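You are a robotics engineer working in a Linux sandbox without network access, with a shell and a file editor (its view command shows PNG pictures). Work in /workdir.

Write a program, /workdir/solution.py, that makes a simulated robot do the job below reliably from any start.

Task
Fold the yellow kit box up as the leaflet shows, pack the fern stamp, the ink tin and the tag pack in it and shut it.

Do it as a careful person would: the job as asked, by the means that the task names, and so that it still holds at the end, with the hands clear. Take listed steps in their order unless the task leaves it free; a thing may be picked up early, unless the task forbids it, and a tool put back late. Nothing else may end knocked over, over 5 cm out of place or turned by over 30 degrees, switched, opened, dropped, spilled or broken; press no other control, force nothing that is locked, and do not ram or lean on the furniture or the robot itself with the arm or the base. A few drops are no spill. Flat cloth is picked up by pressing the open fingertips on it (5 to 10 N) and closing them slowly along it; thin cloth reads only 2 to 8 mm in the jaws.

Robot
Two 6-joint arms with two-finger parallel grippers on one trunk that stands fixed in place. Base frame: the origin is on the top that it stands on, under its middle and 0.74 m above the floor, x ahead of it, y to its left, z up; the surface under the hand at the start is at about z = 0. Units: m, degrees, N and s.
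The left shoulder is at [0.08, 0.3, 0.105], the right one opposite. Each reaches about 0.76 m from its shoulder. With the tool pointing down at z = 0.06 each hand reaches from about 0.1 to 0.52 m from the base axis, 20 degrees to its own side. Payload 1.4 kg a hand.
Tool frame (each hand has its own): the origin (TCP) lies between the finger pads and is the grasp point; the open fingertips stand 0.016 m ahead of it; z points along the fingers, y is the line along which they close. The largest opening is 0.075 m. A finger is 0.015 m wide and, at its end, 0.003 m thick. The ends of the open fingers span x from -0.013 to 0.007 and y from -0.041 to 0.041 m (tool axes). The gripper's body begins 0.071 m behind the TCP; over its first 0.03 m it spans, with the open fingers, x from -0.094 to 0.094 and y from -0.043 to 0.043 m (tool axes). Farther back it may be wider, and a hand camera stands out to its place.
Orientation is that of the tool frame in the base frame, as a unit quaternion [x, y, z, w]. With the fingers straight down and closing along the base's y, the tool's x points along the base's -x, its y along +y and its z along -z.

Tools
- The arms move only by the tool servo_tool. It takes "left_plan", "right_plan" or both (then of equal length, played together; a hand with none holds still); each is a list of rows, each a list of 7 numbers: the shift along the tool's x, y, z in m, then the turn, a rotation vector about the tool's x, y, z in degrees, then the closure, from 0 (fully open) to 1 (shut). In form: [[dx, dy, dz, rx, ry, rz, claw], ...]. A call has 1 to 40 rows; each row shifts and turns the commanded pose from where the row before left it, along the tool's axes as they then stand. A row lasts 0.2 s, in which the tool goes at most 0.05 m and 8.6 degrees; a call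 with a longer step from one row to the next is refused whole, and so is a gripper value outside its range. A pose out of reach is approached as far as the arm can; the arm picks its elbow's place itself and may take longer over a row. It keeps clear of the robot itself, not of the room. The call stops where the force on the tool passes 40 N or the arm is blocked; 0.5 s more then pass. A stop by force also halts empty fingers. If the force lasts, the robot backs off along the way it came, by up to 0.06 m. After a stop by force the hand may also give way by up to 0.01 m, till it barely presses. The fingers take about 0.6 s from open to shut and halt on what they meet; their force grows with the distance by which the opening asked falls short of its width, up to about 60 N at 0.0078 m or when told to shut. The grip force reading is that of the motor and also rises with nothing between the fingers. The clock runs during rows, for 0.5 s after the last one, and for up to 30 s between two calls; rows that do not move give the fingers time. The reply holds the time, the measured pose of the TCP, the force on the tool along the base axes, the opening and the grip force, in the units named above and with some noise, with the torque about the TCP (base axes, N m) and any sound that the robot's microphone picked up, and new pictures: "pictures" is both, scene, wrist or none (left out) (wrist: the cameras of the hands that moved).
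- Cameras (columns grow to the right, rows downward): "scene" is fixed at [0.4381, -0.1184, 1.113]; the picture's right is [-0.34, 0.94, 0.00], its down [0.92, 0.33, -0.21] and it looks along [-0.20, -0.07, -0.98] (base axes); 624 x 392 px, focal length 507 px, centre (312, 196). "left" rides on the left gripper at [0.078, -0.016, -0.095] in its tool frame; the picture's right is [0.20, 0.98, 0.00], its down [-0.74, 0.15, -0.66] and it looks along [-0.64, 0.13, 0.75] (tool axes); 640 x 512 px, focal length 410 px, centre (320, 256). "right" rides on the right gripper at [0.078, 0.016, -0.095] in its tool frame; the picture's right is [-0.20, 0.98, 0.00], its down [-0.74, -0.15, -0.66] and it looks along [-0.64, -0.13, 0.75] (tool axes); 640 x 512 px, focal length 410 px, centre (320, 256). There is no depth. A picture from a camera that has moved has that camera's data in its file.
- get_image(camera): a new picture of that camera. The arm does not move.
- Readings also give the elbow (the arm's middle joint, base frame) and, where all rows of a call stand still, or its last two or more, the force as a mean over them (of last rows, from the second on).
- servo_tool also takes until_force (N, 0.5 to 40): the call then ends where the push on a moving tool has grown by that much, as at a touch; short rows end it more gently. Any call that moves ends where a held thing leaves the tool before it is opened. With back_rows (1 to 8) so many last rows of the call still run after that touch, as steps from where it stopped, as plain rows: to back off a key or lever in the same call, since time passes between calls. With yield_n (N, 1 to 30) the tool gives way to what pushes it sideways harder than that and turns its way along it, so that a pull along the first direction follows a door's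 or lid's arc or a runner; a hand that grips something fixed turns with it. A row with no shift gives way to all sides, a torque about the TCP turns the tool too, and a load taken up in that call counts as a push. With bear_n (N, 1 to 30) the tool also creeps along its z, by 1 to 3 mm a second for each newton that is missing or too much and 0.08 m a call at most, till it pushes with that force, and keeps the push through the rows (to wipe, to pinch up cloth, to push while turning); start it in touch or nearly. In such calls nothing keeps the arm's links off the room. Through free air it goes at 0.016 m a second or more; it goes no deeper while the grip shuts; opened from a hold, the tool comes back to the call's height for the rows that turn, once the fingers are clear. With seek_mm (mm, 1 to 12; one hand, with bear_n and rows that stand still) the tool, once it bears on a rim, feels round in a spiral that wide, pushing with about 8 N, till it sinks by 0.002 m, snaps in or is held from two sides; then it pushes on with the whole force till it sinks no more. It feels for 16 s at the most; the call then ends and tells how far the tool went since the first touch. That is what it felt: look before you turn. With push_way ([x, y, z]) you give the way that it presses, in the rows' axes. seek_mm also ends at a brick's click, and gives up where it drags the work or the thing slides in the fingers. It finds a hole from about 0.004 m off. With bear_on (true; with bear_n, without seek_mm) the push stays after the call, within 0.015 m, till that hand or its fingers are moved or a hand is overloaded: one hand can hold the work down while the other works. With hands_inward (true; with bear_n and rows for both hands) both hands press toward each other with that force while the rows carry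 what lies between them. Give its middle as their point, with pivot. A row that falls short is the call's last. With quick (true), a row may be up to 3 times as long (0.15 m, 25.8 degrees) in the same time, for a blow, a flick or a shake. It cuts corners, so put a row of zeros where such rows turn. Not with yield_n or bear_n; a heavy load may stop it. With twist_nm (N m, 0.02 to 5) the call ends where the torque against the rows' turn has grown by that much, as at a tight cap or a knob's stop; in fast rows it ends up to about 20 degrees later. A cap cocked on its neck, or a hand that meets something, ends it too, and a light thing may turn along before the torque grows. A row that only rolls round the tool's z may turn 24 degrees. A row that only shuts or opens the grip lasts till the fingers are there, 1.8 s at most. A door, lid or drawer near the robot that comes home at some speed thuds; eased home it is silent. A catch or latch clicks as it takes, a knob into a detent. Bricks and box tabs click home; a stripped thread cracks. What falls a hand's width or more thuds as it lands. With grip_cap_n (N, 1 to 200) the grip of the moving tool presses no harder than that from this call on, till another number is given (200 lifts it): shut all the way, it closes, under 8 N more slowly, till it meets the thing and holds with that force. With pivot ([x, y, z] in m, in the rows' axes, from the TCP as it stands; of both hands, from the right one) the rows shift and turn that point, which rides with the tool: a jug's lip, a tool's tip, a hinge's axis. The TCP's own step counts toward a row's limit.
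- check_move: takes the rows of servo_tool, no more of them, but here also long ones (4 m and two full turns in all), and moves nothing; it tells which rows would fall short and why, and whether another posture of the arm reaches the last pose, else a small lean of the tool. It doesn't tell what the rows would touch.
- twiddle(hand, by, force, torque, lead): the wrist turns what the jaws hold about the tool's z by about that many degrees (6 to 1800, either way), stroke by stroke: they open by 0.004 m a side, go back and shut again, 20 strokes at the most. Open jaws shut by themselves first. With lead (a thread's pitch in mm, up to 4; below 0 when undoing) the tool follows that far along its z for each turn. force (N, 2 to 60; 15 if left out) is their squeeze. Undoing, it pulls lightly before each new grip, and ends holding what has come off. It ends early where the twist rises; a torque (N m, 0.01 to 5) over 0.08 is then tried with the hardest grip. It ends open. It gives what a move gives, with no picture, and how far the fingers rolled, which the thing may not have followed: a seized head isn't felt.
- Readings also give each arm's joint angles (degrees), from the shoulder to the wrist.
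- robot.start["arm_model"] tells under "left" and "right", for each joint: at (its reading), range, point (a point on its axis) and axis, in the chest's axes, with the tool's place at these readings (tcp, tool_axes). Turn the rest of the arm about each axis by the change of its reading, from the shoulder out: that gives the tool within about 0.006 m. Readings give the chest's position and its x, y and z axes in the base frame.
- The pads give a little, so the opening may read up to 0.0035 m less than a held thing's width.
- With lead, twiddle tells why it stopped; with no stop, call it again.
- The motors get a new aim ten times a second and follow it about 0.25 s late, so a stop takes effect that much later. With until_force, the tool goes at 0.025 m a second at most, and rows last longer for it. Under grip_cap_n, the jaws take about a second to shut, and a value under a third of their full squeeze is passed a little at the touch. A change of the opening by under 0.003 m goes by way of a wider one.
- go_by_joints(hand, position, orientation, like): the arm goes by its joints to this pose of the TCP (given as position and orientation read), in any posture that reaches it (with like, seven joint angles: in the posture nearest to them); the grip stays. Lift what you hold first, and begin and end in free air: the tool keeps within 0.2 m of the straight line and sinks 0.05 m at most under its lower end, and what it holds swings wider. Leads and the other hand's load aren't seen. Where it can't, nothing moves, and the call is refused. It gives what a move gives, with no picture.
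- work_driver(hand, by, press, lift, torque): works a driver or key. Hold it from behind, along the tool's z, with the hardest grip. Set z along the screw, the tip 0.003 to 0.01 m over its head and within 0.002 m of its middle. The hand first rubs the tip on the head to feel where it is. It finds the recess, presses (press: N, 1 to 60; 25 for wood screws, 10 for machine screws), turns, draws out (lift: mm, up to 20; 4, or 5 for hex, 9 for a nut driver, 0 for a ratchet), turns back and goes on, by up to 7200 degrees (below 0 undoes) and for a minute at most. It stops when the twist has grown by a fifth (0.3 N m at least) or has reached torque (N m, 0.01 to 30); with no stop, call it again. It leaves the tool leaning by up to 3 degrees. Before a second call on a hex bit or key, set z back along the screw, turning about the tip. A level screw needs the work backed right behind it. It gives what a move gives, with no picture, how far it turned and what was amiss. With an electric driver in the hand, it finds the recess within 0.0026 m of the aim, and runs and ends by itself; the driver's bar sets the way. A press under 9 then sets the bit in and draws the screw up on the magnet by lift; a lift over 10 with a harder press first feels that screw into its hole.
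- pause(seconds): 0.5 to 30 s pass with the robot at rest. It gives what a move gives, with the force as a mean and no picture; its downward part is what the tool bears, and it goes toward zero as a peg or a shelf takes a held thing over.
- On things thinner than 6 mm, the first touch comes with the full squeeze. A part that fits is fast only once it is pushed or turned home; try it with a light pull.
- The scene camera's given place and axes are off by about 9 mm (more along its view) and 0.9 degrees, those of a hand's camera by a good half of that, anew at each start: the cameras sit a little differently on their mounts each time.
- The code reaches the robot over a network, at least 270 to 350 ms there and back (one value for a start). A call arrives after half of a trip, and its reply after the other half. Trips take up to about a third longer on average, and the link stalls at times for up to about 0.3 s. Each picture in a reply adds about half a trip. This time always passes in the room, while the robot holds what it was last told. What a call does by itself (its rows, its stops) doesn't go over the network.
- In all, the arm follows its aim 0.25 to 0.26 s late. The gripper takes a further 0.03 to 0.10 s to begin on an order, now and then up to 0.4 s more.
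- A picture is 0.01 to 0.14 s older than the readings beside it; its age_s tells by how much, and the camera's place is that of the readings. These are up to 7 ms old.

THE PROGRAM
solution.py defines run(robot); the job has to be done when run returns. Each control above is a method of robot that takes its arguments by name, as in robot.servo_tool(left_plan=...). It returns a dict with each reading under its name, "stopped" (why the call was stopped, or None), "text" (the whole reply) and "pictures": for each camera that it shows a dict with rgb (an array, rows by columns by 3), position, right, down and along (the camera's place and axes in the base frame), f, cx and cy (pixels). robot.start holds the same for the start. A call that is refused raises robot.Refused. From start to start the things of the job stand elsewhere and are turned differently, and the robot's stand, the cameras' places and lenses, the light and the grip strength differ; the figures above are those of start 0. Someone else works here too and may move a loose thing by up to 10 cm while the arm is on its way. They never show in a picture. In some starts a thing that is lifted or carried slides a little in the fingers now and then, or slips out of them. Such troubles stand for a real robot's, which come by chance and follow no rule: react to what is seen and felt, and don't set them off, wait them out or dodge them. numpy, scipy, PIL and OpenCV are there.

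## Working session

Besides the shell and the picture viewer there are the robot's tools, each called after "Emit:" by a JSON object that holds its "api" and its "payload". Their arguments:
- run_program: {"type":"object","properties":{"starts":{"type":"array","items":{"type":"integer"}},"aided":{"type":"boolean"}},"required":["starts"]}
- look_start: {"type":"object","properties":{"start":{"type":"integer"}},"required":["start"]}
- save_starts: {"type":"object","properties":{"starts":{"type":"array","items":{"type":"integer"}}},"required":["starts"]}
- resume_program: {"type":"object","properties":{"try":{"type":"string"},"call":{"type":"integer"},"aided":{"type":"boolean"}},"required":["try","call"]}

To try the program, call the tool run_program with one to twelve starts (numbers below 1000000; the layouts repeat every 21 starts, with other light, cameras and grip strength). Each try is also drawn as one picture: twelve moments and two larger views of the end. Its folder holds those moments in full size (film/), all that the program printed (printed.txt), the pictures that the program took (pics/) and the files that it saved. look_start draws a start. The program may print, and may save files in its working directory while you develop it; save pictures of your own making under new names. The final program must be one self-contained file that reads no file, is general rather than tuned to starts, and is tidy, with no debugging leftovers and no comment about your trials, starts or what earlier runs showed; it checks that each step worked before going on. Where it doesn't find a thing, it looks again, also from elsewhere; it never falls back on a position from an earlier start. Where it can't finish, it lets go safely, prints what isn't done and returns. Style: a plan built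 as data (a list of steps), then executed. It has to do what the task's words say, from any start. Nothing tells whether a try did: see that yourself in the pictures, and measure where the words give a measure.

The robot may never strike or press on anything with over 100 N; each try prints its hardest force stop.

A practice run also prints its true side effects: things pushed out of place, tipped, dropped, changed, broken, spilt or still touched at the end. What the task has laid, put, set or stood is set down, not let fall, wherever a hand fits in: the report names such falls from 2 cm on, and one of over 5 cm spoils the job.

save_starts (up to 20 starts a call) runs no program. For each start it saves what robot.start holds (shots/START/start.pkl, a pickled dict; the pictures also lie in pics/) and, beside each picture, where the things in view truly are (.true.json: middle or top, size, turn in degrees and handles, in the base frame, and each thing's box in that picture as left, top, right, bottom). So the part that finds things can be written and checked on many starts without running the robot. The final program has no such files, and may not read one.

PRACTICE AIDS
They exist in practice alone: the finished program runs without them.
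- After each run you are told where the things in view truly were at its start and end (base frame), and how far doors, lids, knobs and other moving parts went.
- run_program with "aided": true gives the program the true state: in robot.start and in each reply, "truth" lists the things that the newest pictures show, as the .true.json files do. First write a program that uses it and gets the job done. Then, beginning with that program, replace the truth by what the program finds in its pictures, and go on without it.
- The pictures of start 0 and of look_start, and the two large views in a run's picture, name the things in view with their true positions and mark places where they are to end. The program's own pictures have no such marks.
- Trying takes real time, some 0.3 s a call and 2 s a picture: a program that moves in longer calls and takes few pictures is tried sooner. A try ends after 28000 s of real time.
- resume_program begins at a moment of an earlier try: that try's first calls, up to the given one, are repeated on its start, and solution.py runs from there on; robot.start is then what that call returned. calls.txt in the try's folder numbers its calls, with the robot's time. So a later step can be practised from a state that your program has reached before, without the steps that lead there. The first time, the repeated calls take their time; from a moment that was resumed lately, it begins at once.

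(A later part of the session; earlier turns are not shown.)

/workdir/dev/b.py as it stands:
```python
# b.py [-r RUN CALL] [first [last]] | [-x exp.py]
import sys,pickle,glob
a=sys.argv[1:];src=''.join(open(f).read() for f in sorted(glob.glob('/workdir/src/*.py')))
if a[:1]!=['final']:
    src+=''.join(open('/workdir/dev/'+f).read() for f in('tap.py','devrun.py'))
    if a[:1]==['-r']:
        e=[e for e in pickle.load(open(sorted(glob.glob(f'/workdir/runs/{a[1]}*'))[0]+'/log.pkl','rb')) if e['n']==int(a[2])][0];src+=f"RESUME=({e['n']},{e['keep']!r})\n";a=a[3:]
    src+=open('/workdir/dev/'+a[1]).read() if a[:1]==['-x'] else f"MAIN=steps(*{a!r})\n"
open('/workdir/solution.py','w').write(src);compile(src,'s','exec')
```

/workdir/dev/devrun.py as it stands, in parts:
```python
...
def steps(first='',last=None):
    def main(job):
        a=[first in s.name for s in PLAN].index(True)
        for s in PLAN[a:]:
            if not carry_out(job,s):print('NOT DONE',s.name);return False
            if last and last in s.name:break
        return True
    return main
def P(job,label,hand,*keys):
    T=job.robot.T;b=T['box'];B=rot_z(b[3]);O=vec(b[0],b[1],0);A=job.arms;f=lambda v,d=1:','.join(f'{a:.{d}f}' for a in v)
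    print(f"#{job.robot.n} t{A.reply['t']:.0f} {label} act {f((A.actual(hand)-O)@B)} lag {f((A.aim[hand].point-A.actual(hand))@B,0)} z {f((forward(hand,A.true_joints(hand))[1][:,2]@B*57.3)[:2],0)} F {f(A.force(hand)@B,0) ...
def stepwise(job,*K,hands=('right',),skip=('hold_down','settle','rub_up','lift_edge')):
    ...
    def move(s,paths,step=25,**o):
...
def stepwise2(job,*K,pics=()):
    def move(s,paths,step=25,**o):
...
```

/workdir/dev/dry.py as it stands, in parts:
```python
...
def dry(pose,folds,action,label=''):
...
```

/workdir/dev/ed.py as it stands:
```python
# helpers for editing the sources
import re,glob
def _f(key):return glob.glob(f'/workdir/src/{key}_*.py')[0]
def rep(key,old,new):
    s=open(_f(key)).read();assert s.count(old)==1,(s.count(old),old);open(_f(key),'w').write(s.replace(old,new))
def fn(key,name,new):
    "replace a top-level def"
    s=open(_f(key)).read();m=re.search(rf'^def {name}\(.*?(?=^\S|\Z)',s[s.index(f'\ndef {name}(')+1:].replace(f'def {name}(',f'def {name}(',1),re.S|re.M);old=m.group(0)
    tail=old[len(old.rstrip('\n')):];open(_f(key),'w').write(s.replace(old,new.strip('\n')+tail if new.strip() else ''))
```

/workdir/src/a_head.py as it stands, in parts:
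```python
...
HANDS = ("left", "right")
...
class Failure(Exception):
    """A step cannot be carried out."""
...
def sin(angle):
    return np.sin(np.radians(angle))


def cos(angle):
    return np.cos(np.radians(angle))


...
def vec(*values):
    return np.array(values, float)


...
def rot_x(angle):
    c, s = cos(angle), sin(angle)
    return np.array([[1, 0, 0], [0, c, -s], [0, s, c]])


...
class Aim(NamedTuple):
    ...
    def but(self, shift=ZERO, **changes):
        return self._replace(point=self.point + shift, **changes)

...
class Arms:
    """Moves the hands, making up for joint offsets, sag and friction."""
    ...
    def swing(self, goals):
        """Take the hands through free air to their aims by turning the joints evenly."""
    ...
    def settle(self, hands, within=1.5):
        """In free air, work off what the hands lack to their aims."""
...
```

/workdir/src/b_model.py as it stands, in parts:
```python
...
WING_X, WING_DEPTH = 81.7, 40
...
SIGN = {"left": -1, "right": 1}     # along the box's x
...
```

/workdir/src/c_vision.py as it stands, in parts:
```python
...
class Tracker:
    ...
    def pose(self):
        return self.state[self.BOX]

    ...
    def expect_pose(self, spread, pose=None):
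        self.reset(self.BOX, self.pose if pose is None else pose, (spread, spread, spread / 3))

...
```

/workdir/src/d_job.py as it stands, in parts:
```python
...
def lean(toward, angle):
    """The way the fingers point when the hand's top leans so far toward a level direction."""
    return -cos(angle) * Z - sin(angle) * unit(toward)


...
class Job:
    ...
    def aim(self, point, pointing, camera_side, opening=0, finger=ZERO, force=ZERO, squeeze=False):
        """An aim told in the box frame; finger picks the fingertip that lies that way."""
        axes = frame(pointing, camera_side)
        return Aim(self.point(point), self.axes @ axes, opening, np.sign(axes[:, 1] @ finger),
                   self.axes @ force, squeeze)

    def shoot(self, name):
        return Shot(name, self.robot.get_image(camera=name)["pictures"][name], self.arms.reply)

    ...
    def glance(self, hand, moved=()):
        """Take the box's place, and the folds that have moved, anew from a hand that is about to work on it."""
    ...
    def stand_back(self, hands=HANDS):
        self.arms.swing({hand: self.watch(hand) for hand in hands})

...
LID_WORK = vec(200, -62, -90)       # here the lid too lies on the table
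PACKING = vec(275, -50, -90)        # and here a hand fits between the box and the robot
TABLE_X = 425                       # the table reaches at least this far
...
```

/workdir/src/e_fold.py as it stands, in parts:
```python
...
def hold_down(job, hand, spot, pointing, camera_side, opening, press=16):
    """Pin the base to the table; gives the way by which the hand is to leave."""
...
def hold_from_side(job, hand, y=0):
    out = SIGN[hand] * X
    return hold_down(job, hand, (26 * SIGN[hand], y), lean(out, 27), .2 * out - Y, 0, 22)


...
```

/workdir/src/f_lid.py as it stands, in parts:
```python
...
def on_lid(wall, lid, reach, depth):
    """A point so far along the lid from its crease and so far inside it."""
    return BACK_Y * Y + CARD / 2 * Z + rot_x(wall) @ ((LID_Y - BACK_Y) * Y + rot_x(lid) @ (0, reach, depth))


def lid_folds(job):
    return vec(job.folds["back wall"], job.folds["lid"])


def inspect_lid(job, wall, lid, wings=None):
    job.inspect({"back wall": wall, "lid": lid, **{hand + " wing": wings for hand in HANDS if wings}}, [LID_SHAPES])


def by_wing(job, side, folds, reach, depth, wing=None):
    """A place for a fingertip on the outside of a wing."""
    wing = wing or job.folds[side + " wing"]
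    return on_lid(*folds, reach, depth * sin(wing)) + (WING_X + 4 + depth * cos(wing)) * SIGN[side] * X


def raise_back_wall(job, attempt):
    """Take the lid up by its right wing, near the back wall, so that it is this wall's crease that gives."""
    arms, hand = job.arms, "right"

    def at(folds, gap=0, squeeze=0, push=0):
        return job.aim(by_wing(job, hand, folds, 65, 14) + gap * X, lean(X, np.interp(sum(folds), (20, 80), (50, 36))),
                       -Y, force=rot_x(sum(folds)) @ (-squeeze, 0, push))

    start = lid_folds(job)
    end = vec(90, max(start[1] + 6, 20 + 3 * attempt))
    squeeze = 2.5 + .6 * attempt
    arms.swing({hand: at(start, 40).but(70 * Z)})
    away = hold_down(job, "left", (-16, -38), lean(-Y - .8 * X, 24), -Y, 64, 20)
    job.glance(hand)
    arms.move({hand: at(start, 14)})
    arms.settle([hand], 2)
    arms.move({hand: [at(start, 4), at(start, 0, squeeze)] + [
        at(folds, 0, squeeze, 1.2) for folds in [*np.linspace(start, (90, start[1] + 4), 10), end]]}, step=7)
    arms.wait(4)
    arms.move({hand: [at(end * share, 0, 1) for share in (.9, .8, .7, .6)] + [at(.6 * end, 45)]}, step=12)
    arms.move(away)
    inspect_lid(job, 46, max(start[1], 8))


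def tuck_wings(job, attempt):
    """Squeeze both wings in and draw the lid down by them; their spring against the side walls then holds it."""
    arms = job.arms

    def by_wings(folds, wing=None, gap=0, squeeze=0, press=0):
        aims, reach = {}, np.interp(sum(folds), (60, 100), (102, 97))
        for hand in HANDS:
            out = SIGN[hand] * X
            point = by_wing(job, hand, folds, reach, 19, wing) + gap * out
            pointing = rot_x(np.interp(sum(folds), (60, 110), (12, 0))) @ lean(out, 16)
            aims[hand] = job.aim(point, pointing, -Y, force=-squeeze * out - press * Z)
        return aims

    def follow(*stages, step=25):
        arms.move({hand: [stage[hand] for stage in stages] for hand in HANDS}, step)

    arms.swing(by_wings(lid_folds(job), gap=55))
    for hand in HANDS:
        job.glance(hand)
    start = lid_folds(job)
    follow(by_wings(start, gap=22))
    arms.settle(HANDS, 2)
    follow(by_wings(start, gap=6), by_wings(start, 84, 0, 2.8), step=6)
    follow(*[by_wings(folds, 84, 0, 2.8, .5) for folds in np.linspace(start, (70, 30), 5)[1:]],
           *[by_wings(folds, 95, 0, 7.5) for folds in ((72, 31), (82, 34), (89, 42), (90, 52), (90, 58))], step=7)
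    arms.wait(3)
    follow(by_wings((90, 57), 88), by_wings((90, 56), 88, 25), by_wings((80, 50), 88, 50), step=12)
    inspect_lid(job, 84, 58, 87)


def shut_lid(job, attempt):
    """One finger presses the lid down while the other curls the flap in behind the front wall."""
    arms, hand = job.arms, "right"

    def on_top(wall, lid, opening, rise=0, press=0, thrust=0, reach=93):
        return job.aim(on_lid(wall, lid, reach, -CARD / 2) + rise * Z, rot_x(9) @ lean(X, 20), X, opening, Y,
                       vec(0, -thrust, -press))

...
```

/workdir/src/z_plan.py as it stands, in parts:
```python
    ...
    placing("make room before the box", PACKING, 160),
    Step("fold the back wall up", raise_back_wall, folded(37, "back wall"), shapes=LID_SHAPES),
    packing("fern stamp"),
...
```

View /workdir/v/m.png

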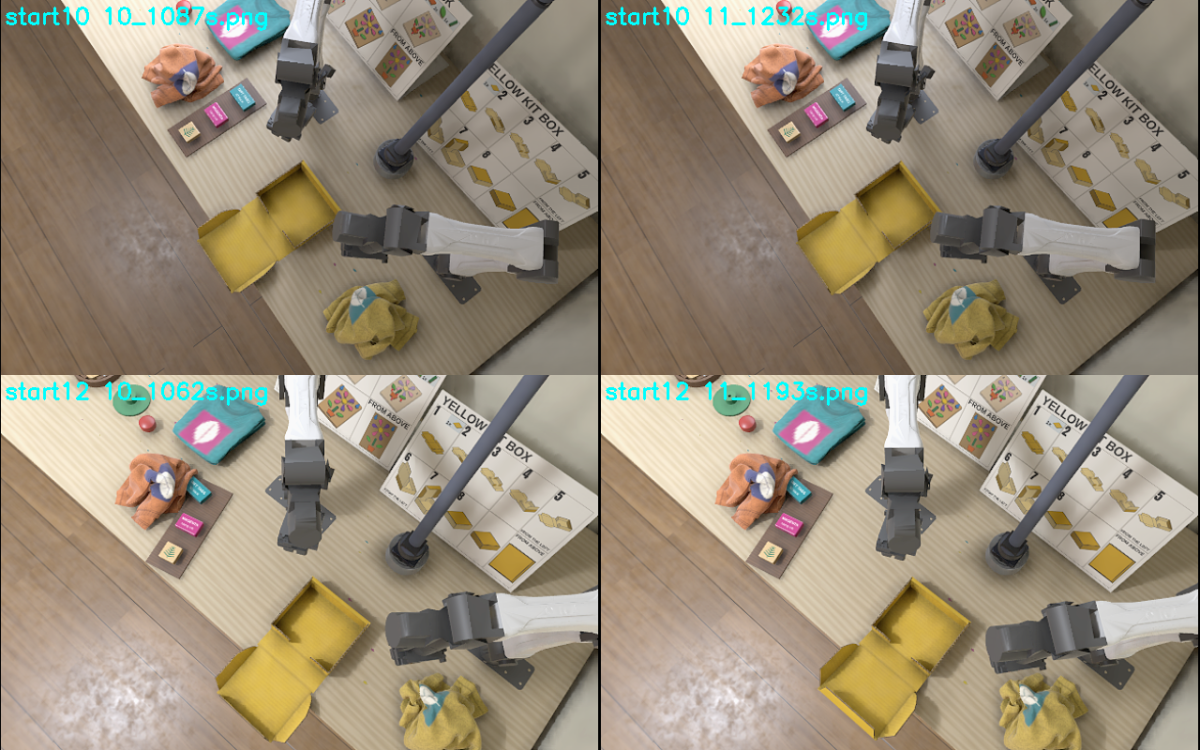

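```bash
cd /workdir; cat > /tmp/e.py <<'E'
exec(open('/workdir/dev/ed.py').read())
fn('f','raise_back_wall','''
def raise_back_wall(job, attempt):
    """Rub the lid's side up till a finger fits behind it, and push it near the back wall, so that this wall gives."""
    arms, hand = job.arms, "right"

    def at(folds, gap, behind=-5, squeeze=0, push=0):
        return job.aim(on_lid(*folds, 45, -behind) + (WING_X + gap) * X, lean(X, np.interp(sum(folds), (30, 80), (52, 42))),
                       -Y, force=rot_x(sum(folds)) @ (-squeeze, 0, push))

    arms.swing({hand: at(lid_folds(job), 50).but(70 * Z)})
    away = hold_down(job, "left", (-16, -22), lean(-Y, 26), -Y, 64, 20)
    job.glance(hand)
    for squeeze in (5, 6.5, 8):
        start = lid_folds(job)
        if start[0] < 15:
            arms.move({hand: at(start, 22)})
            arms.settle([hand], 2)
            arms.move({hand: [at(start, 6)] + [at(start + (rise, 0), 4, -5, squeeze, min(1.5, rise / 8))
                                              for rise in range(0, 61, 10)]}, step=7)
            arms.wait(3)
            arms.move({hand: [at(start + (45, 0), 8), at(start + (40, 0), 55)]}, step=12)
            job.glance(hand, ["back wall"])
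    start = lid_folds(job)
    if start[0] < 15:
        raise Failure("the lid slips off the fingers")
    end = vec(90, max(start[1] + 6, 20 + 3 * attempt))
    arms.move({hand: [at(start, 40, 20), at(start, 14, 20)]})
    arms.settle([hand], 2)
    arms.move({hand: [at(start, -16, 20)] + [at(folds, -16, np.interp(folds[0], (30, 80), (18, 8)), push=1.5)
                                             for folds in [*np.linspace(start, (90, start[1] + 4), 8), end]]}, step=7)
    arms.wait(4)
    arms.move({hand: [at(end * share, -16, 16) for share in (.85, .7, .55)] + [at(.5 * end, 55, 16)]}, step=12)
    arms.move(away)
    job.stand_back(["left"])
    inspect_lid(job, 50, max(start[1], 8))
''')
s=open(_f('f')).read()
fn('f','by_wing','')
rep('f','''            out = SIGN[hand] * X
            point = by_wing(job, hand, folds, reach, 19, wing) + gap * out
''','''            out, angle = SIGN[hand] * X, wing or job.folds[hand + " wing"]
            point = on_lid(*folds, reach, 19 * sin(angle)) + (WING_X + 4 + 19 * cos(angle) + gap) * out
''')
E
python3 /tmp/e.py; cat > /tmp/r2.py <<'E'
exec(open('/workdir/dev/dry.py').read())
F={'right side':90,'left side':90,'left wing':55,'right wing':55,'flap':92}
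for y in(-50,-105):
    dry((275,y,-90),F,lambda j:raise_back_wall(j,0));dry((275,y,-90),{**F,'back wall':22,'lid':3},lambda j:raise_back_wall(j,0))
E
python3 /tmp/r2.py; cat > dev/e16.py <<'E'
TRIES=2
def MAIN(job):
    w=Arms.wait
    def wait(s,t):
        w(s,t)
        if t>2:job.shoot('scene');P(job,'held','right','BW','L','RLW','LLW','LF')
    Arms.wait=wait
    steps('back wall')(job)
E
python3 dev/b.py -r 075_start10 502 -x e16.py
```

```text
FAIL the lid slips off the fingers
 (275, -50, -90) 
 (275, -50, -90) raise_back_wall arms 33 lfingroot-rfingtip
FAIL the lid slips off the fingers
 (275, -105, -90) 
 (275, -105, -90) raise_back_wall leanr -2 ; raise_back_wall arms 34 lfingroot-rfingtip
```

```bash
cd /workdir; sed -i 's/(-16, -22), lean(-Y, 26)/(-22, -22), lean(-Y, 26)/' src/f_lid.py; python3 dev/b.py -r 075_start10 502 -x e16.py
```

```text
(no output)
```

Emit:
{"api": "resume_program", "payload": {"try": "075_start10", "call": 502, "aided": true}}

```text
start 10: the program ran to its end; ended at 1120 s after 33 calls; force stops 0; side effects: none; picture: runs/076_start10/film.png
truly, at the start (base frame, m): yellow kit box middle [0.278, -0.139, 0.002], turned -22.0 degrees; fern stamp middle [0.402, -0.389, 0.015], turned 90.0 degrees; yellow kit box inside top [0.279, -0.138, 0.003], turned -22.0 degrees; ink tin middle [0.314, -0.389, 0.015], turned 90.0 degrees; tag pack middle [0.226, -0.389, 0.015], turned 90.0 degrees; yellow t-shirt middle [0.3, 0.284, 0.032], its own corners (two of the hem, then the upper outer ends) [[0.332, 0.262, 0.001], [0.332, 0.282, 0.003], [0.284, 0.374, 0.001], [0.364, 0.222, 0.006]], the middle of its top edge [0.189, 0.25, 0.004], 21% lying open; yellow kit box right front ear middle [0.342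, -0.276, 0.002], turned to -0.0 degrees (shut 90.0, open 0.0); yellow kit box right side middle [0.381, -0.181, 0.002], turned to 0.0 degrees (shut 90.0, open 0.0); goods board middle [0.314, -0.389, 0.003], turned 90.0 degrees; yellow kit box lid flap middle [0.387, 0.126, 0.002], turned to 0.0 degrees (shut 90.0, open 0.0); yellow kit box front wall middle [0.24, -0.233, 0.002], turned to -0.0 degrees (shut 90.0, open 0.0); yellow kit box wall top middle [0.23, -0.258, 0.002], turned to -0.0 degrees (shut 90.0, open 0.0); yellow kit box inner wall middle [0.22, -0.283, 0.002], turned to 0.0 degrees (shut 90.0, open 0.0); yellow kit box right back ear middle [0.419, -0.088, 0.002], turned to 0.0 degrees (shut 90.0, open 0.0); orange t-shirt middle [0.325, -0.544, 0.032], its own corners (two of the hem, then the upper outer ends) [[0.293, -0.522, 0.001], [0.293, -0.542, 0.003], [0.341, -0.634, 0.001], [0.261, -0.482, 0.006]], the middle of its top edge [0.436, -0.51, 0.004], 21% lying open; yellow kit box left lid wing middle [0.261, 0.083, 0.002], turned to 0.0 degrees (shut 90.0, open 0.0)
truly, at the end (base frame, m): yellow kit box middle [0.279, -0.045, 0.002], turned -90.0 degrees; fern stamp middle [0.402, -0.389, 0.015], turned 90.0 degrees; yellow kit box inside top [0.281, -0.045, 0.003], turned -90.0 degrees; ink tin middle [0.314, -0.389, 0.015], turned 90.0 degrees; tag pack middle [0.226, -0.389, 0.015], turned 90.0 degrees; yellow t-shirt middle [0.3, 0.284, 0.032], its own corners (two of the hem, then the upper outer ends) [[0.332, 0.262, 0.001], [0.332, 0.282, 0.003], [0.284, 0.374, 0.001], [0.364, 0.222, 0.006]], the middle of its top edge [0.189, 0.25, 0.004], 21% lying open; yellow kit box right side middle [0.279, -0.132, 0.026], turned to 90.3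 degrees (shut 90.0, open 0.0); yellow kit box wall top middle [0.205, -0.046, 0.049], turned to 92.8 degrees (shut 90.0, open 0.0); yellow kit box front wall middle [0.202, -0.046, 0.026], turned to 89.4 degrees (shut 90.0, open 0.0); yellow kit box inner wall middle [0.209, -0.046, 0.026], turned to 86.4 degrees (shut 90.0, open 0.0); yellow kit box right back ear middle [0.353, -0.105, 0.025], turned to 88.5 degrees (shut 90.0, open 0.0); yellow kit box left front ear middle [0.205, 0.012, 0.026], turned to 89.6 degrees (shut 90.0, open 0.0); yellow kit box right lid wing middle [0.435, -0.135, 0.097], turned to 62.5 degrees (shut 90.0, open 0.0); yellow kit box back wall middle [0.373, -0.045, 0.018], turned to 42.6 degrees (shut 90.0, open 0.0); yellow kit box left side middle [0.279, 0.041, 0.026], turned to 89.6 degrees (shut 90.0, open 0.0); yellow kit box left lid wing middle [0.434, 0.044, 0.097], turned to 69.2 degrees (shut 90.0, open 0.0)
truly, parts that move: yellow kit box right front ear turns from 90 (shut) to 0 (open) degrees: -0 at the start, -31.7 to 153.3 on the way, 89.6 at the end; yellow kit box right side turns from 90 (shut) to 0 (open) degrees: 0 at the start, 0 to 147.7 on the way, 90.3 at the end; yellow kit box lid flap turns from 90 (shut) to 0 (open) degrees: 0 at the start, 0 to 164.7 on the way, 96.7 at the end; yellow kit box front wall turns from 90 (shut) to 0 (open) degrees: -0 at the start, -0 to 91.6 on the way, 89.4 at the end; yellow kit box wall top turns from 90 (shut) to 0 (open) degrees: -0 at the start, -0 to 99.3 on the way, 92.8 at the end; yellow kit box inner wall turns from 90 (shut) to 0 (open) degrees: 0 at the start, -1.5 to 109.8 on the way, 86.4 at the end; yellow kit box right back ear turns from 90 (shut) to 0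 (open) degrees: 0 at the start, -31.7 to 152 on the way, 88.5 at the end; yellow kit box left lid wing turns from 90 (shut) to 0 (open) degrees: 0 at the start, 0 to 119.8 on the way, 69.2 at the end
```

```bash
cd /workdir; ./o | cut -c1-150 | head -70
```

```text
runs/076_start10
== @502 fold the back wall up [24m]
   @505 see1 0.91 -1.7,-3.7,0.6
   @511 see1 0.91 -3.7,-5.5,0.9
#514 raise_back_wall t1072 rF1,-2,-1 w0  L=6  
#516 raise_back_wall t0  BW=64  
#516 t1076 held act 86.3,112.3,81.5 lag 6,3,3 z -42,-1 F 2,1,-1 w0.0 g39 box 279,-46,-90 BW=64.4 L=6.1 RLW=62.5 LLW=69.3 LF=96.7
#517 raise_back_wall t1079 rF-2,1,-1 w0  BW=28 L=0  
   @518 see1 0.87 -4.1,-4.2,0.1 BW~27
#522 raise_back_wall t1091 rF3,0,0 w0  box=279,-45,2,-90,0 BW=90 L=9 RBE=90  
#524 t1096 held act 71.7,71.6,99.2 lag -1,-7,-4 z -38,1 F -0,2,0 w0.0 g39 box 279,-45,-90 BW=90.5 L=9.2 RLW=62.6 LLW=69.2 LF=96.7
#525 raise_back_wall t1100 rF-2,0,0 w0  BW=43 L=0 RBE=88  
   @532 see3 0.92 0.0,-4.4,0.2 BW~41 L~2
== @532 pack the fern stamp [26m]
, line 1767, in grasp_of
    and np.hypot(*camera[:2]) > 106 and arms.fits("right", aim) and arms.fits("right", peek):
                                        ~~~~~~~~~^^^^^^^^^^^^^^
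  File "solution.py", line 283, in fits
    return "no clear posture" not in self.robot.check_move(**{hand + "_plan": [row]})["text"]
                                     ~~~~~~~~~~~~~~~~~~~~~^^^^^^^^^^^^^^^^^^^^^^^^^^^
  File "solution.py", line 1982, in call
    if h+'_plan' in k:o+=f" {h[0]}F{','.join(f'{a:.0f}' for a in np.round(r[h+'_contact_force'])+0)} w{r[h+'_width']*1000:.0f}"
                                                                          ~^^^^^^^^^^^^^^^^^^^^
KeyError: 'right_contact_force'

== @535 end t=1119.0
```

```bash
cd /workdir; sed -i "s/if h+'_plan' in k:o+=/if h+'_plan' in k and name!='check_move':o+=/" dev/tap.py; sed -i 's/folded(37, "back wall")/folded(35, "back wall")/' src/z_plan.py; sed -i 's/^TRIES=2/TRIES=3;LIMIT=200/' dev/e16.py; python3 dev/b.py -r 075_start10 502 -x e16.py
```

```text
(no output)
```

Emit:
{"api": "resume_program", "payload": {"try": "075_start10", "call": 502, "aided": true}}

```text
start 10: the program ran to its end; ended at 1338 s after 160 calls; force stops 0; side effects: none; picture: runs/077_start10/film.png
truly, at the start (base frame, m): yellow kit box middle [0.278, -0.139, 0.002], turned -22.0 degrees; fern stamp middle [0.402, -0.389, 0.015], turned 90.0 degrees; yellow kit box inside top [0.279, -0.138, 0.003], turned -22.0 degrees; ink tin middle [0.314, -0.389, 0.015], turned 90.0 degrees; tag pack middle [0.226, -0.389, 0.015], turned 90.0 degrees; yellow t-shirt middle [0.3, 0.284, 0.032], its own corners (two of the hem, then the upper outer ends) [[0.332, 0.262, 0.001], [0.332, 0.282, 0.003], [0.284, 0.374, 0.001], [0.364, 0.222, 0.006]], the middle of its top edge [0.189, 0.25, 0.004], 21% lying open; yellow kit box right front ear middle [0.342, -0.276, 0.002], turned to -0.0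 degrees (shut 90.0, open 0.0); yellow kit box right side middle [0.381, -0.181, 0.002], turned to 0.0 degrees (shut 90.0, open 0.0); goods board middle [0.314, -0.389, 0.003], turned 90.0 degrees; yellow kit box lid flap middle [0.387, 0.126, 0.002], turned to 0.0 degrees (shut 90.0, open 0.0); yellow kit box front wall middle [0.24, -0.233, 0.002], turned to -0.0 degrees (shut 90.0, open 0.0); yellow kit box wall top middle [0.23, -0.258, 0.002], turned to -0.0 degrees (shut 90.0, open 0.0); yellow kit box inner wall middle [0.22, -0.283, 0.002], turned to 0.0 degrees (shut 90.0, open 0.0); yellow kit box right back ear middle [0.419, -0.088, 0.002], turned to 0.0 degrees (shut 90.0, open 0.0); orange t-shirt middle [0.325, -0.544, 0.032], its own corners (two of the hem, then the upper outer ends) [[0.293, -0.522, 0.001], [0.293, -0.542, 0.003], [0.341, -0.634, 0.001], [0.261, -0.482, 0.006]], the middle of its top edge [0.436, -0.51, 0.004], 21% lying open; yellow kit box left lid wing middle [0.261, 0.083, 0.002], turned to 0.0 degrees (shut 90.0, open 0.0)
truly, at the end (base frame, m): yellow kit box middle [0.19, -0.041, 0.002], turned -97.0 degrees; fern stamp middle [0.2, -0.006, 0.012], turned 87.0 degrees; yellow kit box inside top [0.191, -0.041, 0.003], turned -97.0 degrees; ink tin middle [0.192, -0.082, 0.012], turned 70.0 degrees; tag pack middle [0.153, -0.068, 0.012], turned 70.0 degrees; yellow kit box right lid wing middle [0.27, -0.142, 0.112], turned to 62.8 degrees (shut 90.0, open 0.0); yellow kit box right side middle [0.179, -0.127, 0.026], turned to 89.5 degrees (shut 90.0, open 0.0); yellow kit box left lid wing middle [0.291, 0.036, 0.112], turned to 69.5 degrees (shut 90.0, open 0.0); yellow kit box lid flap middle [0.278, -0.052, 0.178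], turned to 96.6 degrees (shut 90.0, open 0.0); yellow kit box left side middle [0.2, 0.045, 0.026], turned to 89.5 degrees (shut 90.0, open 0.0); yellow kit box right back ear middle [0.256, -0.109, 0.026], turned to 88.7 degrees (shut 90.0, open 0.0); yellow kit box lid middle [0.297, -0.054, 0.109], turned to 41.2 degrees (shut 90.0, open 0.0); yellow kit box wall top middle [0.117, -0.032, 0.049], turned to 92.7 degrees (shut 90.0, open 0.0); yellow t-shirt middle [0.3, 0.284, 0.032], its own corners (two of the hem, then the upper outer ends) [[0.332, 0.262, 0.001], [0.332, 0.282, 0.003], [0.284, 0.374, 0.001], [0.364, 0.222, 0.006]], the middle of its top edge [0.189, 0.25, 0.004], 21% lying open; yellow kit box left front ear middle [0.124, 0.025, 0.026], turned to 89.6 degrees (shut 90.0, open 0.0); yellow kit box left back ear middle [0.269, 0.009, 0.026], turned to 91.9 degrees (shut 90.0, open 0.0)
truly, parts that move: yellow kit box right front ear turns from 90 (shut) to 0 (open) degrees: -0 at the start, -0 to 89.6 on the way, 89.6 at the end; yellow kit box right side turns from 90 (shut) to 0 (open) degrees: 0 at the start, 0 to 90.4 on the way, 89.5 at the end; yellow kit box lid flap turns from 90 (shut) to 0 (open) degrees: 0 at the start, 0 to 96.7 on the way, 96.6 at the end; yellow kit box front wall turns from 90 (shut) to 0 (open) degrees: -0 at the start, -0 to 89.4 on the way, 89.4 at the end; yellow kit box wall top turns from 90 (shut) to 0 (open) degrees: -0 at the start, -0 to 92.8 on the way, 92.7 at the end; yellow kit box inner wall turns from 90 (shut) to 0 (open) degrees: 0 at the start, 0 to 86.4 on the way, 86.4 at the end; yellow kit box right back ear turns from 90 (shut) to 0 (open) degrees: 0 at the start, 0 to 149.4 on the way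, 88.7 at the end; yellow kit box left lid wing turns from 90 (shut) to 0 (open) degrees: 0 at the start, 0 to 97.9 on the way, 69.5 at the end
```

```bash
cd /workdir; ./o 13 | cut -c1-150 | head -70
```

```text
runs/077_start10
== @532 pack the fern stamp [2m]
#548 pick_up t1138 rF0,1,0 w43  stamp=402,-389,47,90,0  
#549 swing_wide t1140 rF0,1,-1 w43  stamp=307,-190,53,91,1  
   @550 see1 0.92 0.4,-3.9,0.2
#551 pack t1144 rF1,0,1 w43  stamp=293,-7,60,90,2  
#552 settle t1146 rF1,2,0 w43  stamp=287,-6,53,90,1  
#553 set_down t1148 rF0,-1,6 w43  stamp=287,-5,12,90,1  
   @557 see1 0.64 -1.7,-3.3,-0.2
== @558 pack the ink tin [2m]
#571 pick_up t1172 rF0,0,1 w41  tin=311,-390,15,92,0  
#572 pick_up t1174 rF0,0,0 w41  tin=311,-390,46,92,0  
#573 swing_wide t1176 rF1,0,1 w41  tin=296,-195,49,89,1  
   @574 see1 0.92 0.1,-3.7,0.1
#575 pack t1180 rF0,-1,0 w41  tin=315,-80,58,90,2  
#576 settle t1181 rF-1,0,0 w41  tin=313,-80,55,90,2  
#578 settle t1183 rF0,0,0 w41  tin=311,-78,55,90,1  
#579 set_down t1185 rF2,1,3 w41  tin=312,-77,12,90,1  
   @583 see1 0.81 -2.9,-4.1,0.2
== @584 pack the tag pack [3m]
#599 pick_up t1212 rF0,0,1 w39  pack=227,-389,15,92,0  
#600 pick_up t1214 rF0,0,0 w39  pack=228,-390,48,91,0  
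#601 swing_wide t1215 rF0,1,0 w39  pack=280,-424,46,91,0  
#602 swing_wide t1217 rF-2,0,-1 w39  pack=298,-192,49,90,1  
   @603 see1 0.92 0.0,-4.0,0.3
#604 pack t1221 rF-1,0,0 w39  pack=263,-74,58,90,2  
#605 settle t1222 rF0,1,0 w39  pack=260,-77,55,90,2  
#607 settle t1224 rF0,0,0 w39  pack=258,-76,57,89,1  
#608 set_down t1226 rF1,0,-1 w39  pack=257,-76,14,89,1  
#609 set_down t1228 rF-1,-1,0 w49  pack=257,-76,12,89,0  
   @612 see1 0.81 -2.2,-5.0,0.0
== @613 tuck the wings in [4m]
   @615 see1 0.71 -4.4,-1.9,0.1
   @616 see1 0.74 -4.7,-7.9,-0.2 L~5(0)
#620 follow t1245 lF0,3,0 w0 rF-2,-4,-1 w0  stamp=287,-7,12,90,0 tin=312,-79,12,89,0 box=279,-47,2,-90,0 LLW=96 RLW=87  
#621 follow t1253 lF2,10,4 w0 rF1,-10,4 w0  stamp=263,-4,12,85,0 tin=282,-77,11,85,0 box=251,-42,2,-94,0 BW=48 LLW=98 L=70 RBE=91 RLW=89  
#622 tuck_wings t1257  RBE=94  
#623 tuck_wings t0  pack=227,-71,12,85,0  
#623 t1257 held act 89.4,18.7,93.9 lag 5,-5,-9 z -17,-0 F 10,2,4 w0.0 g38 box 251,-42,-94 BW=47.7 L=70.2 RLW=89.1 LLW=97.9 LF=96.6
#624 follow t1261 lF-1,1,-1 w0 rF-1,2,-1 w0  pack=227,-73,12,84,0 box=251,-44,2,-95,0 LLW=70 L=39 RLW=63  
#627 inspect t0  stamp=264,-6,12,85,0  
#628 inspect t0  RBE=88  
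   @629 see3 0.92 -0.8,-3.8,0.3 BW~47 L~40 LLW~72(70) RLW~67(63)
   @631 see1 0.89 -2.2,-0.1,0.3 RLW~66(63)
   @632 see1 0.86 -3.4,-5.0,-0.2 RLW~62
#636 follow t1283 lF0,3,-1 w0 rF1,-3,0 w0  tin=282,-80,12,84,0 LLW=90 RLW=85  
#637 follow t1289 lF1,9,7 w0 rF0,-12,7 w0  stamp=233,-8,12,83,0 tin=226,-83,11,73,0 pack=187,-71,12,73,0 box=220,-44,1,-96,0 BW=51 LBE=137 LLW=95 L=72
#639 t1293 held act 86.1,14.3,96.5 lag 0,-1,-11 z -17,1 F 11,1,7 w0.0 g38 box 220,-44,-96 BW=50.9 L=72.1 RLW=94.9 LLW=95.4 LF=96.6
#640 follow t1296 lF0,0,-1 w0 rF1,0,0 w0  pack=186,-69,12,73,0 box=219,-42,2,-96,0 BW=49 LBE=92 LLW=70 L=41 RLW=63  
#643 inspect t0  stamp=232,-6,12,84,0  
   @645 see3 0.93 -0.8,-3.9,-0.0 BW~48 L~42 LLW~68 RLW~66(63)
   @647 see1 0.87 -1.6,-1.3,-0.1 RLW~66(63)
   @648 see1 0.90 -2.4,-5.8,-0.3 RLW~62
#653 follow t1319 lF0,3,-1 w0 rF-1,-2,0 w0  box=219,-44,2,-97,0 LLW=90 RLW=86  
#654 follow t1325 lF2,10,8 w0 rF-2,-9,6 w0  stamp=201,-6,12,86,0 tin=194,-82,11,70,0 pack=155,-69,12,70,0 box=191,-42,1,-97,0 BW=55 LBE=146 LLW=94 L=7
#656 t1329 held act 86.0,10.5,93.3 lag 1,0,-8 z -17,0 F 9,-0,5 w0.0 g38 box 191,-42,-97 BW=54.6 L=70.3 RLW=93.9 LLW=95.4 LF=96.6
#657 follow t1333 lF-1,0,-1 w0 rF0,0,0 w0  pack=153,-68,12,70,0 BW=49 LBE=92 LLW=70 L=41 RBE=89 RLW=63  
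#660 inspect t0  tin=192,-82,12,70,0  
   @662 see3 0.93 -1.4,-3.6,-0.1 BW~48 L~42 LLW~69 RLW~72(63)
NOT DONE tuck the wings in
== @662 end t=1336.5
```

```bash
cd /workdir; grep -n "wing\|flap\|ear" src/b_model.py | head -12; cat > dev/e17.py <<'E'
TRIES=1;LIMIT=200
def MAIN(job):
    stepwise2(job,'BW','L','LLW','RLW','LBE','RBE',pics=('scene',))
    steps('tuck','tuck')(job)
E
python3 dev/b.py -r 077_start10 613 -x e17.py
```

```text
33:        "flap": Panel("lid", (0, FLAP_Y), (1, 0), mirrored((78, FLAP_Y), (65, FLAP_Y + FLAP_DEPTH)))}
40:        panels[name + " front ear"] = Panel(name + " side", (0, -EAR_Y), (-1, 0), placed(
42:        panels[name + " back ear"] = Panel(name + " side", (0, EAR_Y), (1, 0), placed(
44:        panels[name + " wing"] = Panel("lid", (sign * WING_X, 0), (0, -sign), placed(
```

Emit:
{"api": "resume_program", "payload": {"try": "077_start10", "call": 613, "aided": true}}

```text
start 10: the program ran to its end; ended at 1282 s after 40 calls; force stops 0; side effects: none; picture: runs/078_start10/film.png
truly, at the start (base frame, m): yellow kit box middle [0.278, -0.139, 0.002], turned -22.0 degrees; fern stamp middle [0.402, -0.389, 0.015], turned 90.0 degrees; yellow kit box inside top [0.279, -0.138, 0.003], turned -22.0 degrees; ink tin middle [0.314, -0.389, 0.015], turned 90.0 degrees; tag pack middle [0.226, -0.389, 0.015], turned 90.0 degrees; yellow t-shirt middle [0.3, 0.284, 0.032], its own corners (two of the hem, then the upper outer ends) [[0.332, 0.262, 0.001], [0.332, 0.282, 0.003], [0.284, 0.374, 0.001], [0.364, 0.222, 0.006]], the middle of its top edge [0.189, 0.25, 0.004], 21% lying open; yellow kit box right front ear middle [0.342, -0.276, 0.002], turned to -0.0 degrees (shut 90.0, open 0.0); yellow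 kit box right side middle [0.381, -0.181, 0.002], turned to 0.0 degrees (shut 90.0, open 0.0); goods board middle [0.314, -0.389, 0.003], turned 90.0 degrees; yellow kit box lid flap middle [0.387, 0.126, 0.002], turned to 0.0 degrees (shut 90.0, open 0.0); yellow kit box front wall middle [0.24, -0.233, 0.002], turned to -0.0 degrees (shut 90.0, open 0.0); yellow kit box wall top middle [0.23, -0.258, 0.002], turned to -0.0 degrees (shut 90.0, open 0.0); yellow kit box inner wall middle [0.22, -0.283, 0.002], turned to 0.0 degrees (shut 90.0, open 0.0); yellow kit box right back ear middle [0.419, -0.088, 0.002], turned to 0.0 degrees (shut 90.0, open 0.0); orange t-shirt middle [0.325, -0.544, 0.032], its own corners (two of the hem, then the upper outer ends) [[0.293, -0.522, 0.001], [0.293, -0.542, 0.003], [0.341, -0.634, 0.001], [0.261, -0.482, 0.006]], the middle of its top edge [0.436, -0.51, 0.004], 21% lying open; yellow kit box left lid wing middle [0.261, 0.083, 0.002], turned to 0.0 degrees (shut 90.0, open 0.0)
truly, at the end (base frame, m): yellow kit box middle [0.246, -0.043, 0.002], turned -96.0 degrees; fern stamp middle [0.26, -0.006, 0.012], turned 83.0 degrees; yellow kit box inside top [0.247, -0.043, 0.003], turned -96.0 degrees; ink tin middle [0.276, -0.079, 0.012], turned 83.0 degrees; tag pack middle [0.222, -0.072, 0.012], turned 83.0 degrees; yellow kit box right side middle [0.237, -0.129, 0.026], turned to 89.9 degrees (shut 90.0, open 0.0); yellow kit box right front ear middle [0.167, -0.093, 0.026], turned to 89.6 degrees (shut 90.0, open 0.0); yellow kit box right lid wing middle [0.333, -0.143, 0.113], turned to 62.8 degrees (shut 90.0, open 0.0); yellow kit box left side middle [0.254, 0.043, 0.026], turned to 89.6 degrees (shut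 90.0, open 0.0); yellow kit box left lid wing middle [0.35, 0.035, 0.113], turned to 69.5 degrees (shut 90.0, open 0.0); yellow kit box wall top middle [0.173, -0.036, 0.049], turned to 92.7 degrees (shut 90.0, open 0.0); yellow kit box left front ear middle [0.178, 0.022, 0.026], turned to 89.6 degrees (shut 90.0, open 0.0); yellow kit box inner wall middle [0.176, -0.036, 0.026], turned to 86.4 degrees (shut 90.0, open 0.0); yellow kit box front wall middle [0.169, -0.035, 0.026], turned to 89.4 degrees (shut 90.0, open 0.0); yellow t-shirt middle [0.3, 0.284, 0.032], its own corners (two of the hem, then the upper outer ends) [[0.332, 0.262, 0.001], [0.332, 0.282, 0.003], [0.284, 0.374, 0.001], [0.364, 0.222, 0.006]], the middle of its top edge [0.189, 0.25, 0.004], 21% lying open; yellow kit box right back ear middle [0.313, -0.11, 0.026], turned to 88.5 degrees (shut 90.0, open 0.0)
truly, parts that move: yellow kit box right front ear turns from 90 (shut) to 0 (open) degrees: -0 at the start, -0 to 89.6 on the way, 89.6 at the end; yellow kit box right side turns from 90 (shut) to 0 (open) degrees: 0 at the start, 0 to 90.4 on the way, 89.9 at the end; yellow kit box lid flap turns from 90 (shut) to 0 (open) degrees: 0 at the start, 0 to 96.7 on the way, 96.6 at the end; yellow kit box front wall turns from 90 (shut) to 0 (open) degrees: -0 at the start, -0 to 89.4 on the way, 89.4 at the end; yellow kit box wall top turns from 90 (shut) to 0 (open) degrees: -0 at the start, -0 to 92.8 on the way, 92.7 at the end; yellow kit box inner wall turns from 90 (shut) to 0 (open) degrees: 0 at the start, 0 to 86.4 on the way, 86.4 at the end; yellow kit box right back ear turns from 90 (shut) to 0 (open) degrees: 0 at the start, 0 to 90.1 on the way, 88.5 at the end; yellow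 kit box left lid wing turns from 90 (shut) to 0 (open) degrees: 0 at the start, 0 to 101.7 on the way, 69.5 at the end
```

```bash
cd /workdir; ./o | cut -c1-190 | head -70
```

```text
runs/078_start10
== @613 tuck the wings in [4m]
   @615 see1 0.73 -4.2,-2.1,0.1
   @616 see1 0.73 -4.9,-7.9,-0.2 L~5(0)
#618 |-113,177,120 r,d 106,18 lag 2,-4,-5 |123,170,125 r,d 104,26 lag -3,3,-10 box 279,-45,-90 BW=43 L=0 LLW=69 RLW=62 LBE=91 RBE=88
#621 |-99,172,116 r,d 99,19 lag 3,1,0 |102,174,113 r,d 100,15 lag 1,-2,2 box 279,-46,-90 BW=43 L=0 LLW=70 RLW=63 LBE=91 RBE=88
#623 |-83,171,117 r,d 99,22 lag -2,1,-0 |87,173,115 r,d 100,20 lag 3,-2,1 box 279,-46,-90 BW=42 L=0 LLW=96 RLW=84 LBE=91 RBE=88
#625 |-83,149,131 r,d 98,25 lag -2,1,3 |87,153,128 r,d 99,20 lag 3,-4,5 box 274,-46,-90 BW=51 L=1 LLW=96 RLW=85 LBE=91 RBE=88
#627 |-84,123,140 r,d 96,25 lag -3,0,3 |87,130,136 r,d 96,18 lag 2,-4,6 box 269,-45,-91 BW=60 L=2 LLW=96 RLW=85 LBE=91 RBE=88
#629 |-85,96,143 r,d 92,29 lag -2,-0,1 |85,108,142 r,d 95,18 lag 2,-4,2 box 263,-43,-93 BW=68 L=3 LLW=95 RLW=85 LBE=91 RBE=88
#631 |-84,69,139 r,d 87,32 lag -2,1,-0 |86,82,138 r,d 87,18 lag 2,-4,1 box 260,-43,-93 BW=77 L=5 LLW=95 RLW=85 LBE=91 RBE=89
#633 |-81,70,140 r,d 88,31 lag -1,-1,-2 |83,84,139 r,d 88,17 lag 3,-4,-1 box 253,-41,-94 BW=77 L=4 LLW=100 RLW=89 LBE=91 RBE=89
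#635 |-79,56,141 r,d 87,44 lag -1,-9,-13 |83,71,137 r,d 85,28 lag 4,-10,-8 box 246,-40,-95 BW=77 L=5 LLW=102 RLW=89 LBE=91 RBE=89
#637 |-78,33,132 r,d 84,53 lag -1,-9,-21 |84,48,121 r,d 73,38 lag 5,-10,-11 box 245,-40,-95 BW=77 L=14 LLW=100 RLW=90 LBE=91 RBE=89
#639 |-78,17,106 r,d 89,17 lag 0,-4,-11 |85,34,100 r,d 74,8 lag 5,-7,-6 box 245,-40,-95 BW=77 L=53 LLW=99 RLW=89 LBE=91 RBE=89
#641 |-79,11,94 r,d 89,5 lag 0,-3,-9 |84,30,90 r,d 71,-2 lag 5,-5,-5 box 245,-41,-96 BW=77 L=69 LLW=99 RLW=89 LBE=91 RBE=89
#644 |-87,6,92 r,d 90,16 lag 5,0,-5 |89,26,89 r,d 73,6 lag -0,-2,-2 box 246,-43,-96 BW=77 L=65 LLW=88 RLW=86 LBE=91 RBE=89
#646 |-108,4,91 r,d 73,58 lag 1,1,-2 |113,30,88 r,d 60,35 lag 1,-3,0 box 246,-43,-96 BW=77 L=38 LLW=70 RLW=63 LBE=91 RBE=89
#648 |-133,23,112 r,d 69,89 lag -2,1,-1 |137,54,111 r,d 70,58 lag -0,-2,1 box 246,-43,-96 BW=48 L=38 LLW=70 RLW=63 LBE=91 RBE=89
   @653 see3 0.93 -1.0,-4.1,0.2 BW~47 L~39 LLW~70 RLW~66(63)
NOT DONE tuck the wings in
== @653 end t=1280.5
```

```bash
cd /workdir; cat > /tmp/e.py <<'E'
exec(open('/workdir/dev/ed.py').read())
fn('f','tuck_wings','''
def tuck_wings(job, attempt):
    """Squeeze both wings in and draw the lid down by them; their spring against the side walls then holds it."""
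    arms = job.arms

    def by_wings(folds, drag=0, wing=None, gap=0, squeeze=0):
        aims, reach = {}, np.interp(sum(folds), (60, 100), (102, 97))
        for hand in HANDS:
            out, angle = SIGN[hand] * X, wing or job.folds[hand + " wing"]
            point = on_lid(*folds, reach, 18 * sin(angle)) + (WING_X + 4 + 18 * cos(angle) + gap) * out - drag * Y
            pointing = rot_x(np.interp(sum(folds), (60, 110), (12, 0))) @ lean(out, 16)
            aims[hand] = job.aim(point, pointing, -Y, force=-squeeze * out)
        return aims

    def squeezing(folds, drag=0):
        share = np.interp(sum(folds), (55, 88), (0, 1))
        return by_wings(folds, drag, 84 + 11 * share, 0, 3 + 4.5 * share)

    def follow(*stages, step=25):
        arms.move({hand: [stage[hand] for stage in stages] for hand in HANDS}, step)

    arms.swing(by_wings(lid_folds(job), gap=55))
    for hand in HANDS:
        job.glance(hand)
    start = lid_folds(job)
    upright = vec(90, start[1] + 4)
    way = [*np.linspace(start, upright, 6)[1:], *np.linspace(upright, (90, 58), 6)[1:]]
    drags = 0, 0, 2, 6, 12, 21, 28, 33, 37, 40      # the box is dragged along, which keeps its back wall up
    follow(by_wings(start, gap=22))
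    arms.settle(HANDS, 2)
    follow(by_wings(start, gap=6), squeezing(start), step=6)
    follow(*map(squeezing, way, drags), step=7)
    arms.wait(3)
    job.tracker.expect_pose(10, vec(*job.point(-drags[-1] * Y)[:2], job.tracker.pose[2]))
    follow(by_wings((90, 57), 0, 88), by_wings((90, 56), 0, 88, 25), by_wings((80, 50), 0, 88, 50), step=12)
    inspect_lid(job, 84, 58, 87)
''')
rep('d','PACKING = vec(275, -50, -90)','PACKING = vec(305, -50, -90)')
E
python3 /tmp/e.py; cat > /tmp/r2.py <<'E'
exec(open('/workdir/dev/dry.py').read())
F={'right side':90,'left side':90,'left wing':55,'right wing':55,'flap':92}
for y in(-50,-105):
    dry((305,y,-90),F,lambda j:raise_back_wall(j,0));dry((305,y,-90),{**F,'back wall':22,'lid':3},lambda j:raise_back_wall(j,0))
    dry((305,y,-90),{**F,'back wall':42,'lid':3},lambda j:tuck_wings(j,0))
    for x in (265,225):dry((x,y,-90),{**F,'back wall':84,'lid':58},lambda j:shut_lid(j,0))
E
python3 /tmp/r2.py; cat > dev/e17.py <<'E'
TRIES=2;LIMIT=200
def MAIN(job):
    stepwise2(job,'BW','L','LLW','RLW','LBE','RBE',pics=('scene',))
    if steps('tuck','tuck')(job):stepwise(job,'BW','L','LF');steps('shut')(job)
E
python3 dev/b.py -r 077_start10 613 -x e17.py
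```

```text
FAIL the lid slips off the fingers
 (305, -50, -90) 
 (305, -50, -90) raise_back_wall arms 38 lfingroot-rfingtip
 (305, -50, -90) 
 (265, -50, -90) stand_back camr 106 
 (225, -50, -90) shut_lid arms 38 lfingroot-rfingroot; stand_back camr 95 
FAIL the lid slips off the fingers
 (305, -105, -90) raise_back_wall leanr -2 
 (305, -105, -90) raise_back_wall leanr -6 ; raise_back_wall arms 38 lfingroot-rfingtip
 (305, -105, -90) follow leanl -6 
 (265, -105, -90) stand_back camr 79 
 (225, -105, -90) shut_lid arms 38 lfingroot-rfingroot; shut_lid camr 110 ; stand_back camr 60 
```

Emit:
{"api": "resume_program", "payload": {"try": "077_start10", "call": 613, "aided": true}}

```text
start 10: the program ran to its end; ended at 1339 s after 84 calls; force stops 0; side effects: none; picture: runs/079_start10/film.png
truly, at the start (base frame, m): yellow kit box middle [0.278, -0.139, 0.002], turned -22.0 degrees; fern stamp middle [0.402, -0.389, 0.015], turned 90.0 degrees; yellow kit box inside top [0.279, -0.138, 0.003], turned -22.0 degrees; ink tin middle [0.314, -0.389, 0.015], turned 90.0 degrees; tag pack middle [0.226, -0.389, 0.015], turned 90.0 degrees; yellow t-shirt middle [0.3, 0.284, 0.032], its own corners (two of the hem, then the upper outer ends) [[0.332, 0.262, 0.001], [0.332, 0.282, 0.003], [0.284, 0.374, 0.001], [0.364, 0.222, 0.006]], the middle of its top edge [0.189, 0.25, 0.004], 21% lying open; yellow kit box right front ear middle [0.342, -0.276, 0.002], turned to -0.0 degrees (shut 90.0, open 0.0); yellow kit box right side middle [0.381, -0.181, 0.002], turned to 0.0 degrees (shut 90.0, open 0.0); goods board middle [0.314, -0.389, 0.003], turned 90.0 degrees; yellow kit box lid flap middle [0.387, 0.126, 0.002], turned to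 0.0 degrees (shut 90.0, open 0.0); yellow kit box front wall middle [0.24, -0.233, 0.002], turned to -0.0 degrees (shut 90.0, open 0.0); yellow kit box wall top middle [0.23, -0.258, 0.002], turned to -0.0 degrees (shut 90.0, open 0.0); yellow kit box inner wall middle [0.22, -0.283, 0.002], turned to 0.0 degrees (shut 90.0, open 0.0); yellow kit box right back ear middle [0.419, -0.088, 0.002], turned to 0.0 degrees (shut 90.0, open 0.0); orange t-shirt middle [0.325, -0.544, 0.032], its own corners (two of the hem, then the upper outer ends) [[0.293, -0.522, 0.001], [0.293, -0.542, 0.003], [0.341, -0.634, 0.001], [0.261, -0.482, 0.006]], the middle of its top edge [0.436, -0.51, 0.004], 21% lying open; yellow kit box left lid wing middle [0.261, 0.083, 0.002], turned to 0.0 degrees (shut 90.0, open 0.0)
truly, at the end (base frame, m): yellow kit box middle [0.206, 0.01, 0.002], turned -99.0 degrees; fern stamp middle [0.221, 0.048, 0.012], turned 80.0 degrees; yellow kit box inside top [0.208, 0.01, 0.003], turned -99.0 degrees; ink tin middle [0.233, -0.028, 0.012], turned 80.0 degrees; tag pack middle [0.18, -0.016, 0.012], turned 80.0 degrees; yellow kit box right side middle [0.192, -0.075, 0.026], turned to 90.3 degrees (shut 90.0, open 0.0); yellow kit box left side middle [0.22, 0.096, 0.026], turned to 89.6 degrees (shut 90.0, open 0.0); yellow kit box left front ear middle [0.143, 0.079, 0.026], turned to 89.6 degrees (shut 90.0, open 0.0); yellow t-shirt middle [0.3, 0.284, 0.032], its own corners (two of the hem, then the upper outer ends) [[0.332, 0.262, 0.001], [0.332, 0.282, 0.003], [0.284, 0.374, 0.001], [0.364, 0.222, 0.006]], the middle of its top edge [0.189, 0.25, 0.004], 21% lying open; yellow kit box right back ear middle [0.269, -0.06, 0.025],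 turned to 88.2 degrees (shut 90.0, open 0.0); yellow kit box right lid wing middle [0.349, -0.105, 0.093], turned to 63.0 degrees (shut 90.0, open 0.0); yellow kit box left back ear middle [0.287, 0.057, 0.026], turned to 91.1 degrees (shut 90.0, open 0.0); yellow kit box wall top middle [0.133, 0.022, 0.049], turned to 92.7 degrees (shut 90.0, open 0.0); yellow kit box left lid wing middle [0.377, 0.072, 0.094], turned to 69.5 degrees (shut 90.0, open 0.0); yellow kit box inner wall middle [0.137, 0.022, 0.026], turned to 86.4 degrees (shut 90.0, open 0.0); yellow kit box front wall middle [0.13, 0.023, 0.026], turned to 89.4 degrees (shut 90.0, open 0.0)
truly, parts that move: yellow kit box right front ear turns from 90 (shut) to 0 (open) degrees: -0 at the start, -0 to 89.6 on the way, 89.6 at the end; yellow kit box right side turns from 90 (shut) to 0 (open) degrees: 0 at the start, 0 to 90.3 on the way, 90.3 at the end; yellow kit box lid flap turns from 90 (shut) to 0 (open) degrees: 0 at the start, 0 to 98.2 on the way, 97.3 at the end; yellow kit box front wall turns from 90 (shut) to 0 (open) degrees: -0 at the start, -0 to 89.4 on the way, 89.4 at the end; yellow kit box wall top turns from 90 (shut) to 0 (open) degrees: -0 at the start, -0 to 92.8 on the way, 92.7 at the end; yellow kit box inner wall turns from 90 (shut) to 0 (open) degrees: 0 at the start, 0 to 86.4 on the way, 86.4 at the end; yellow kit box right back ear turns from 90 (shut) to 0 (open) degrees: 0 at the start, 0 to 88.3 on the way, 88.2 at the end; yellow kit box left lid wing turns from 90 (shut) to 0 (open) degrees: 0 at the start, 0 to 107.2 on the way, 69.5 at the end
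```

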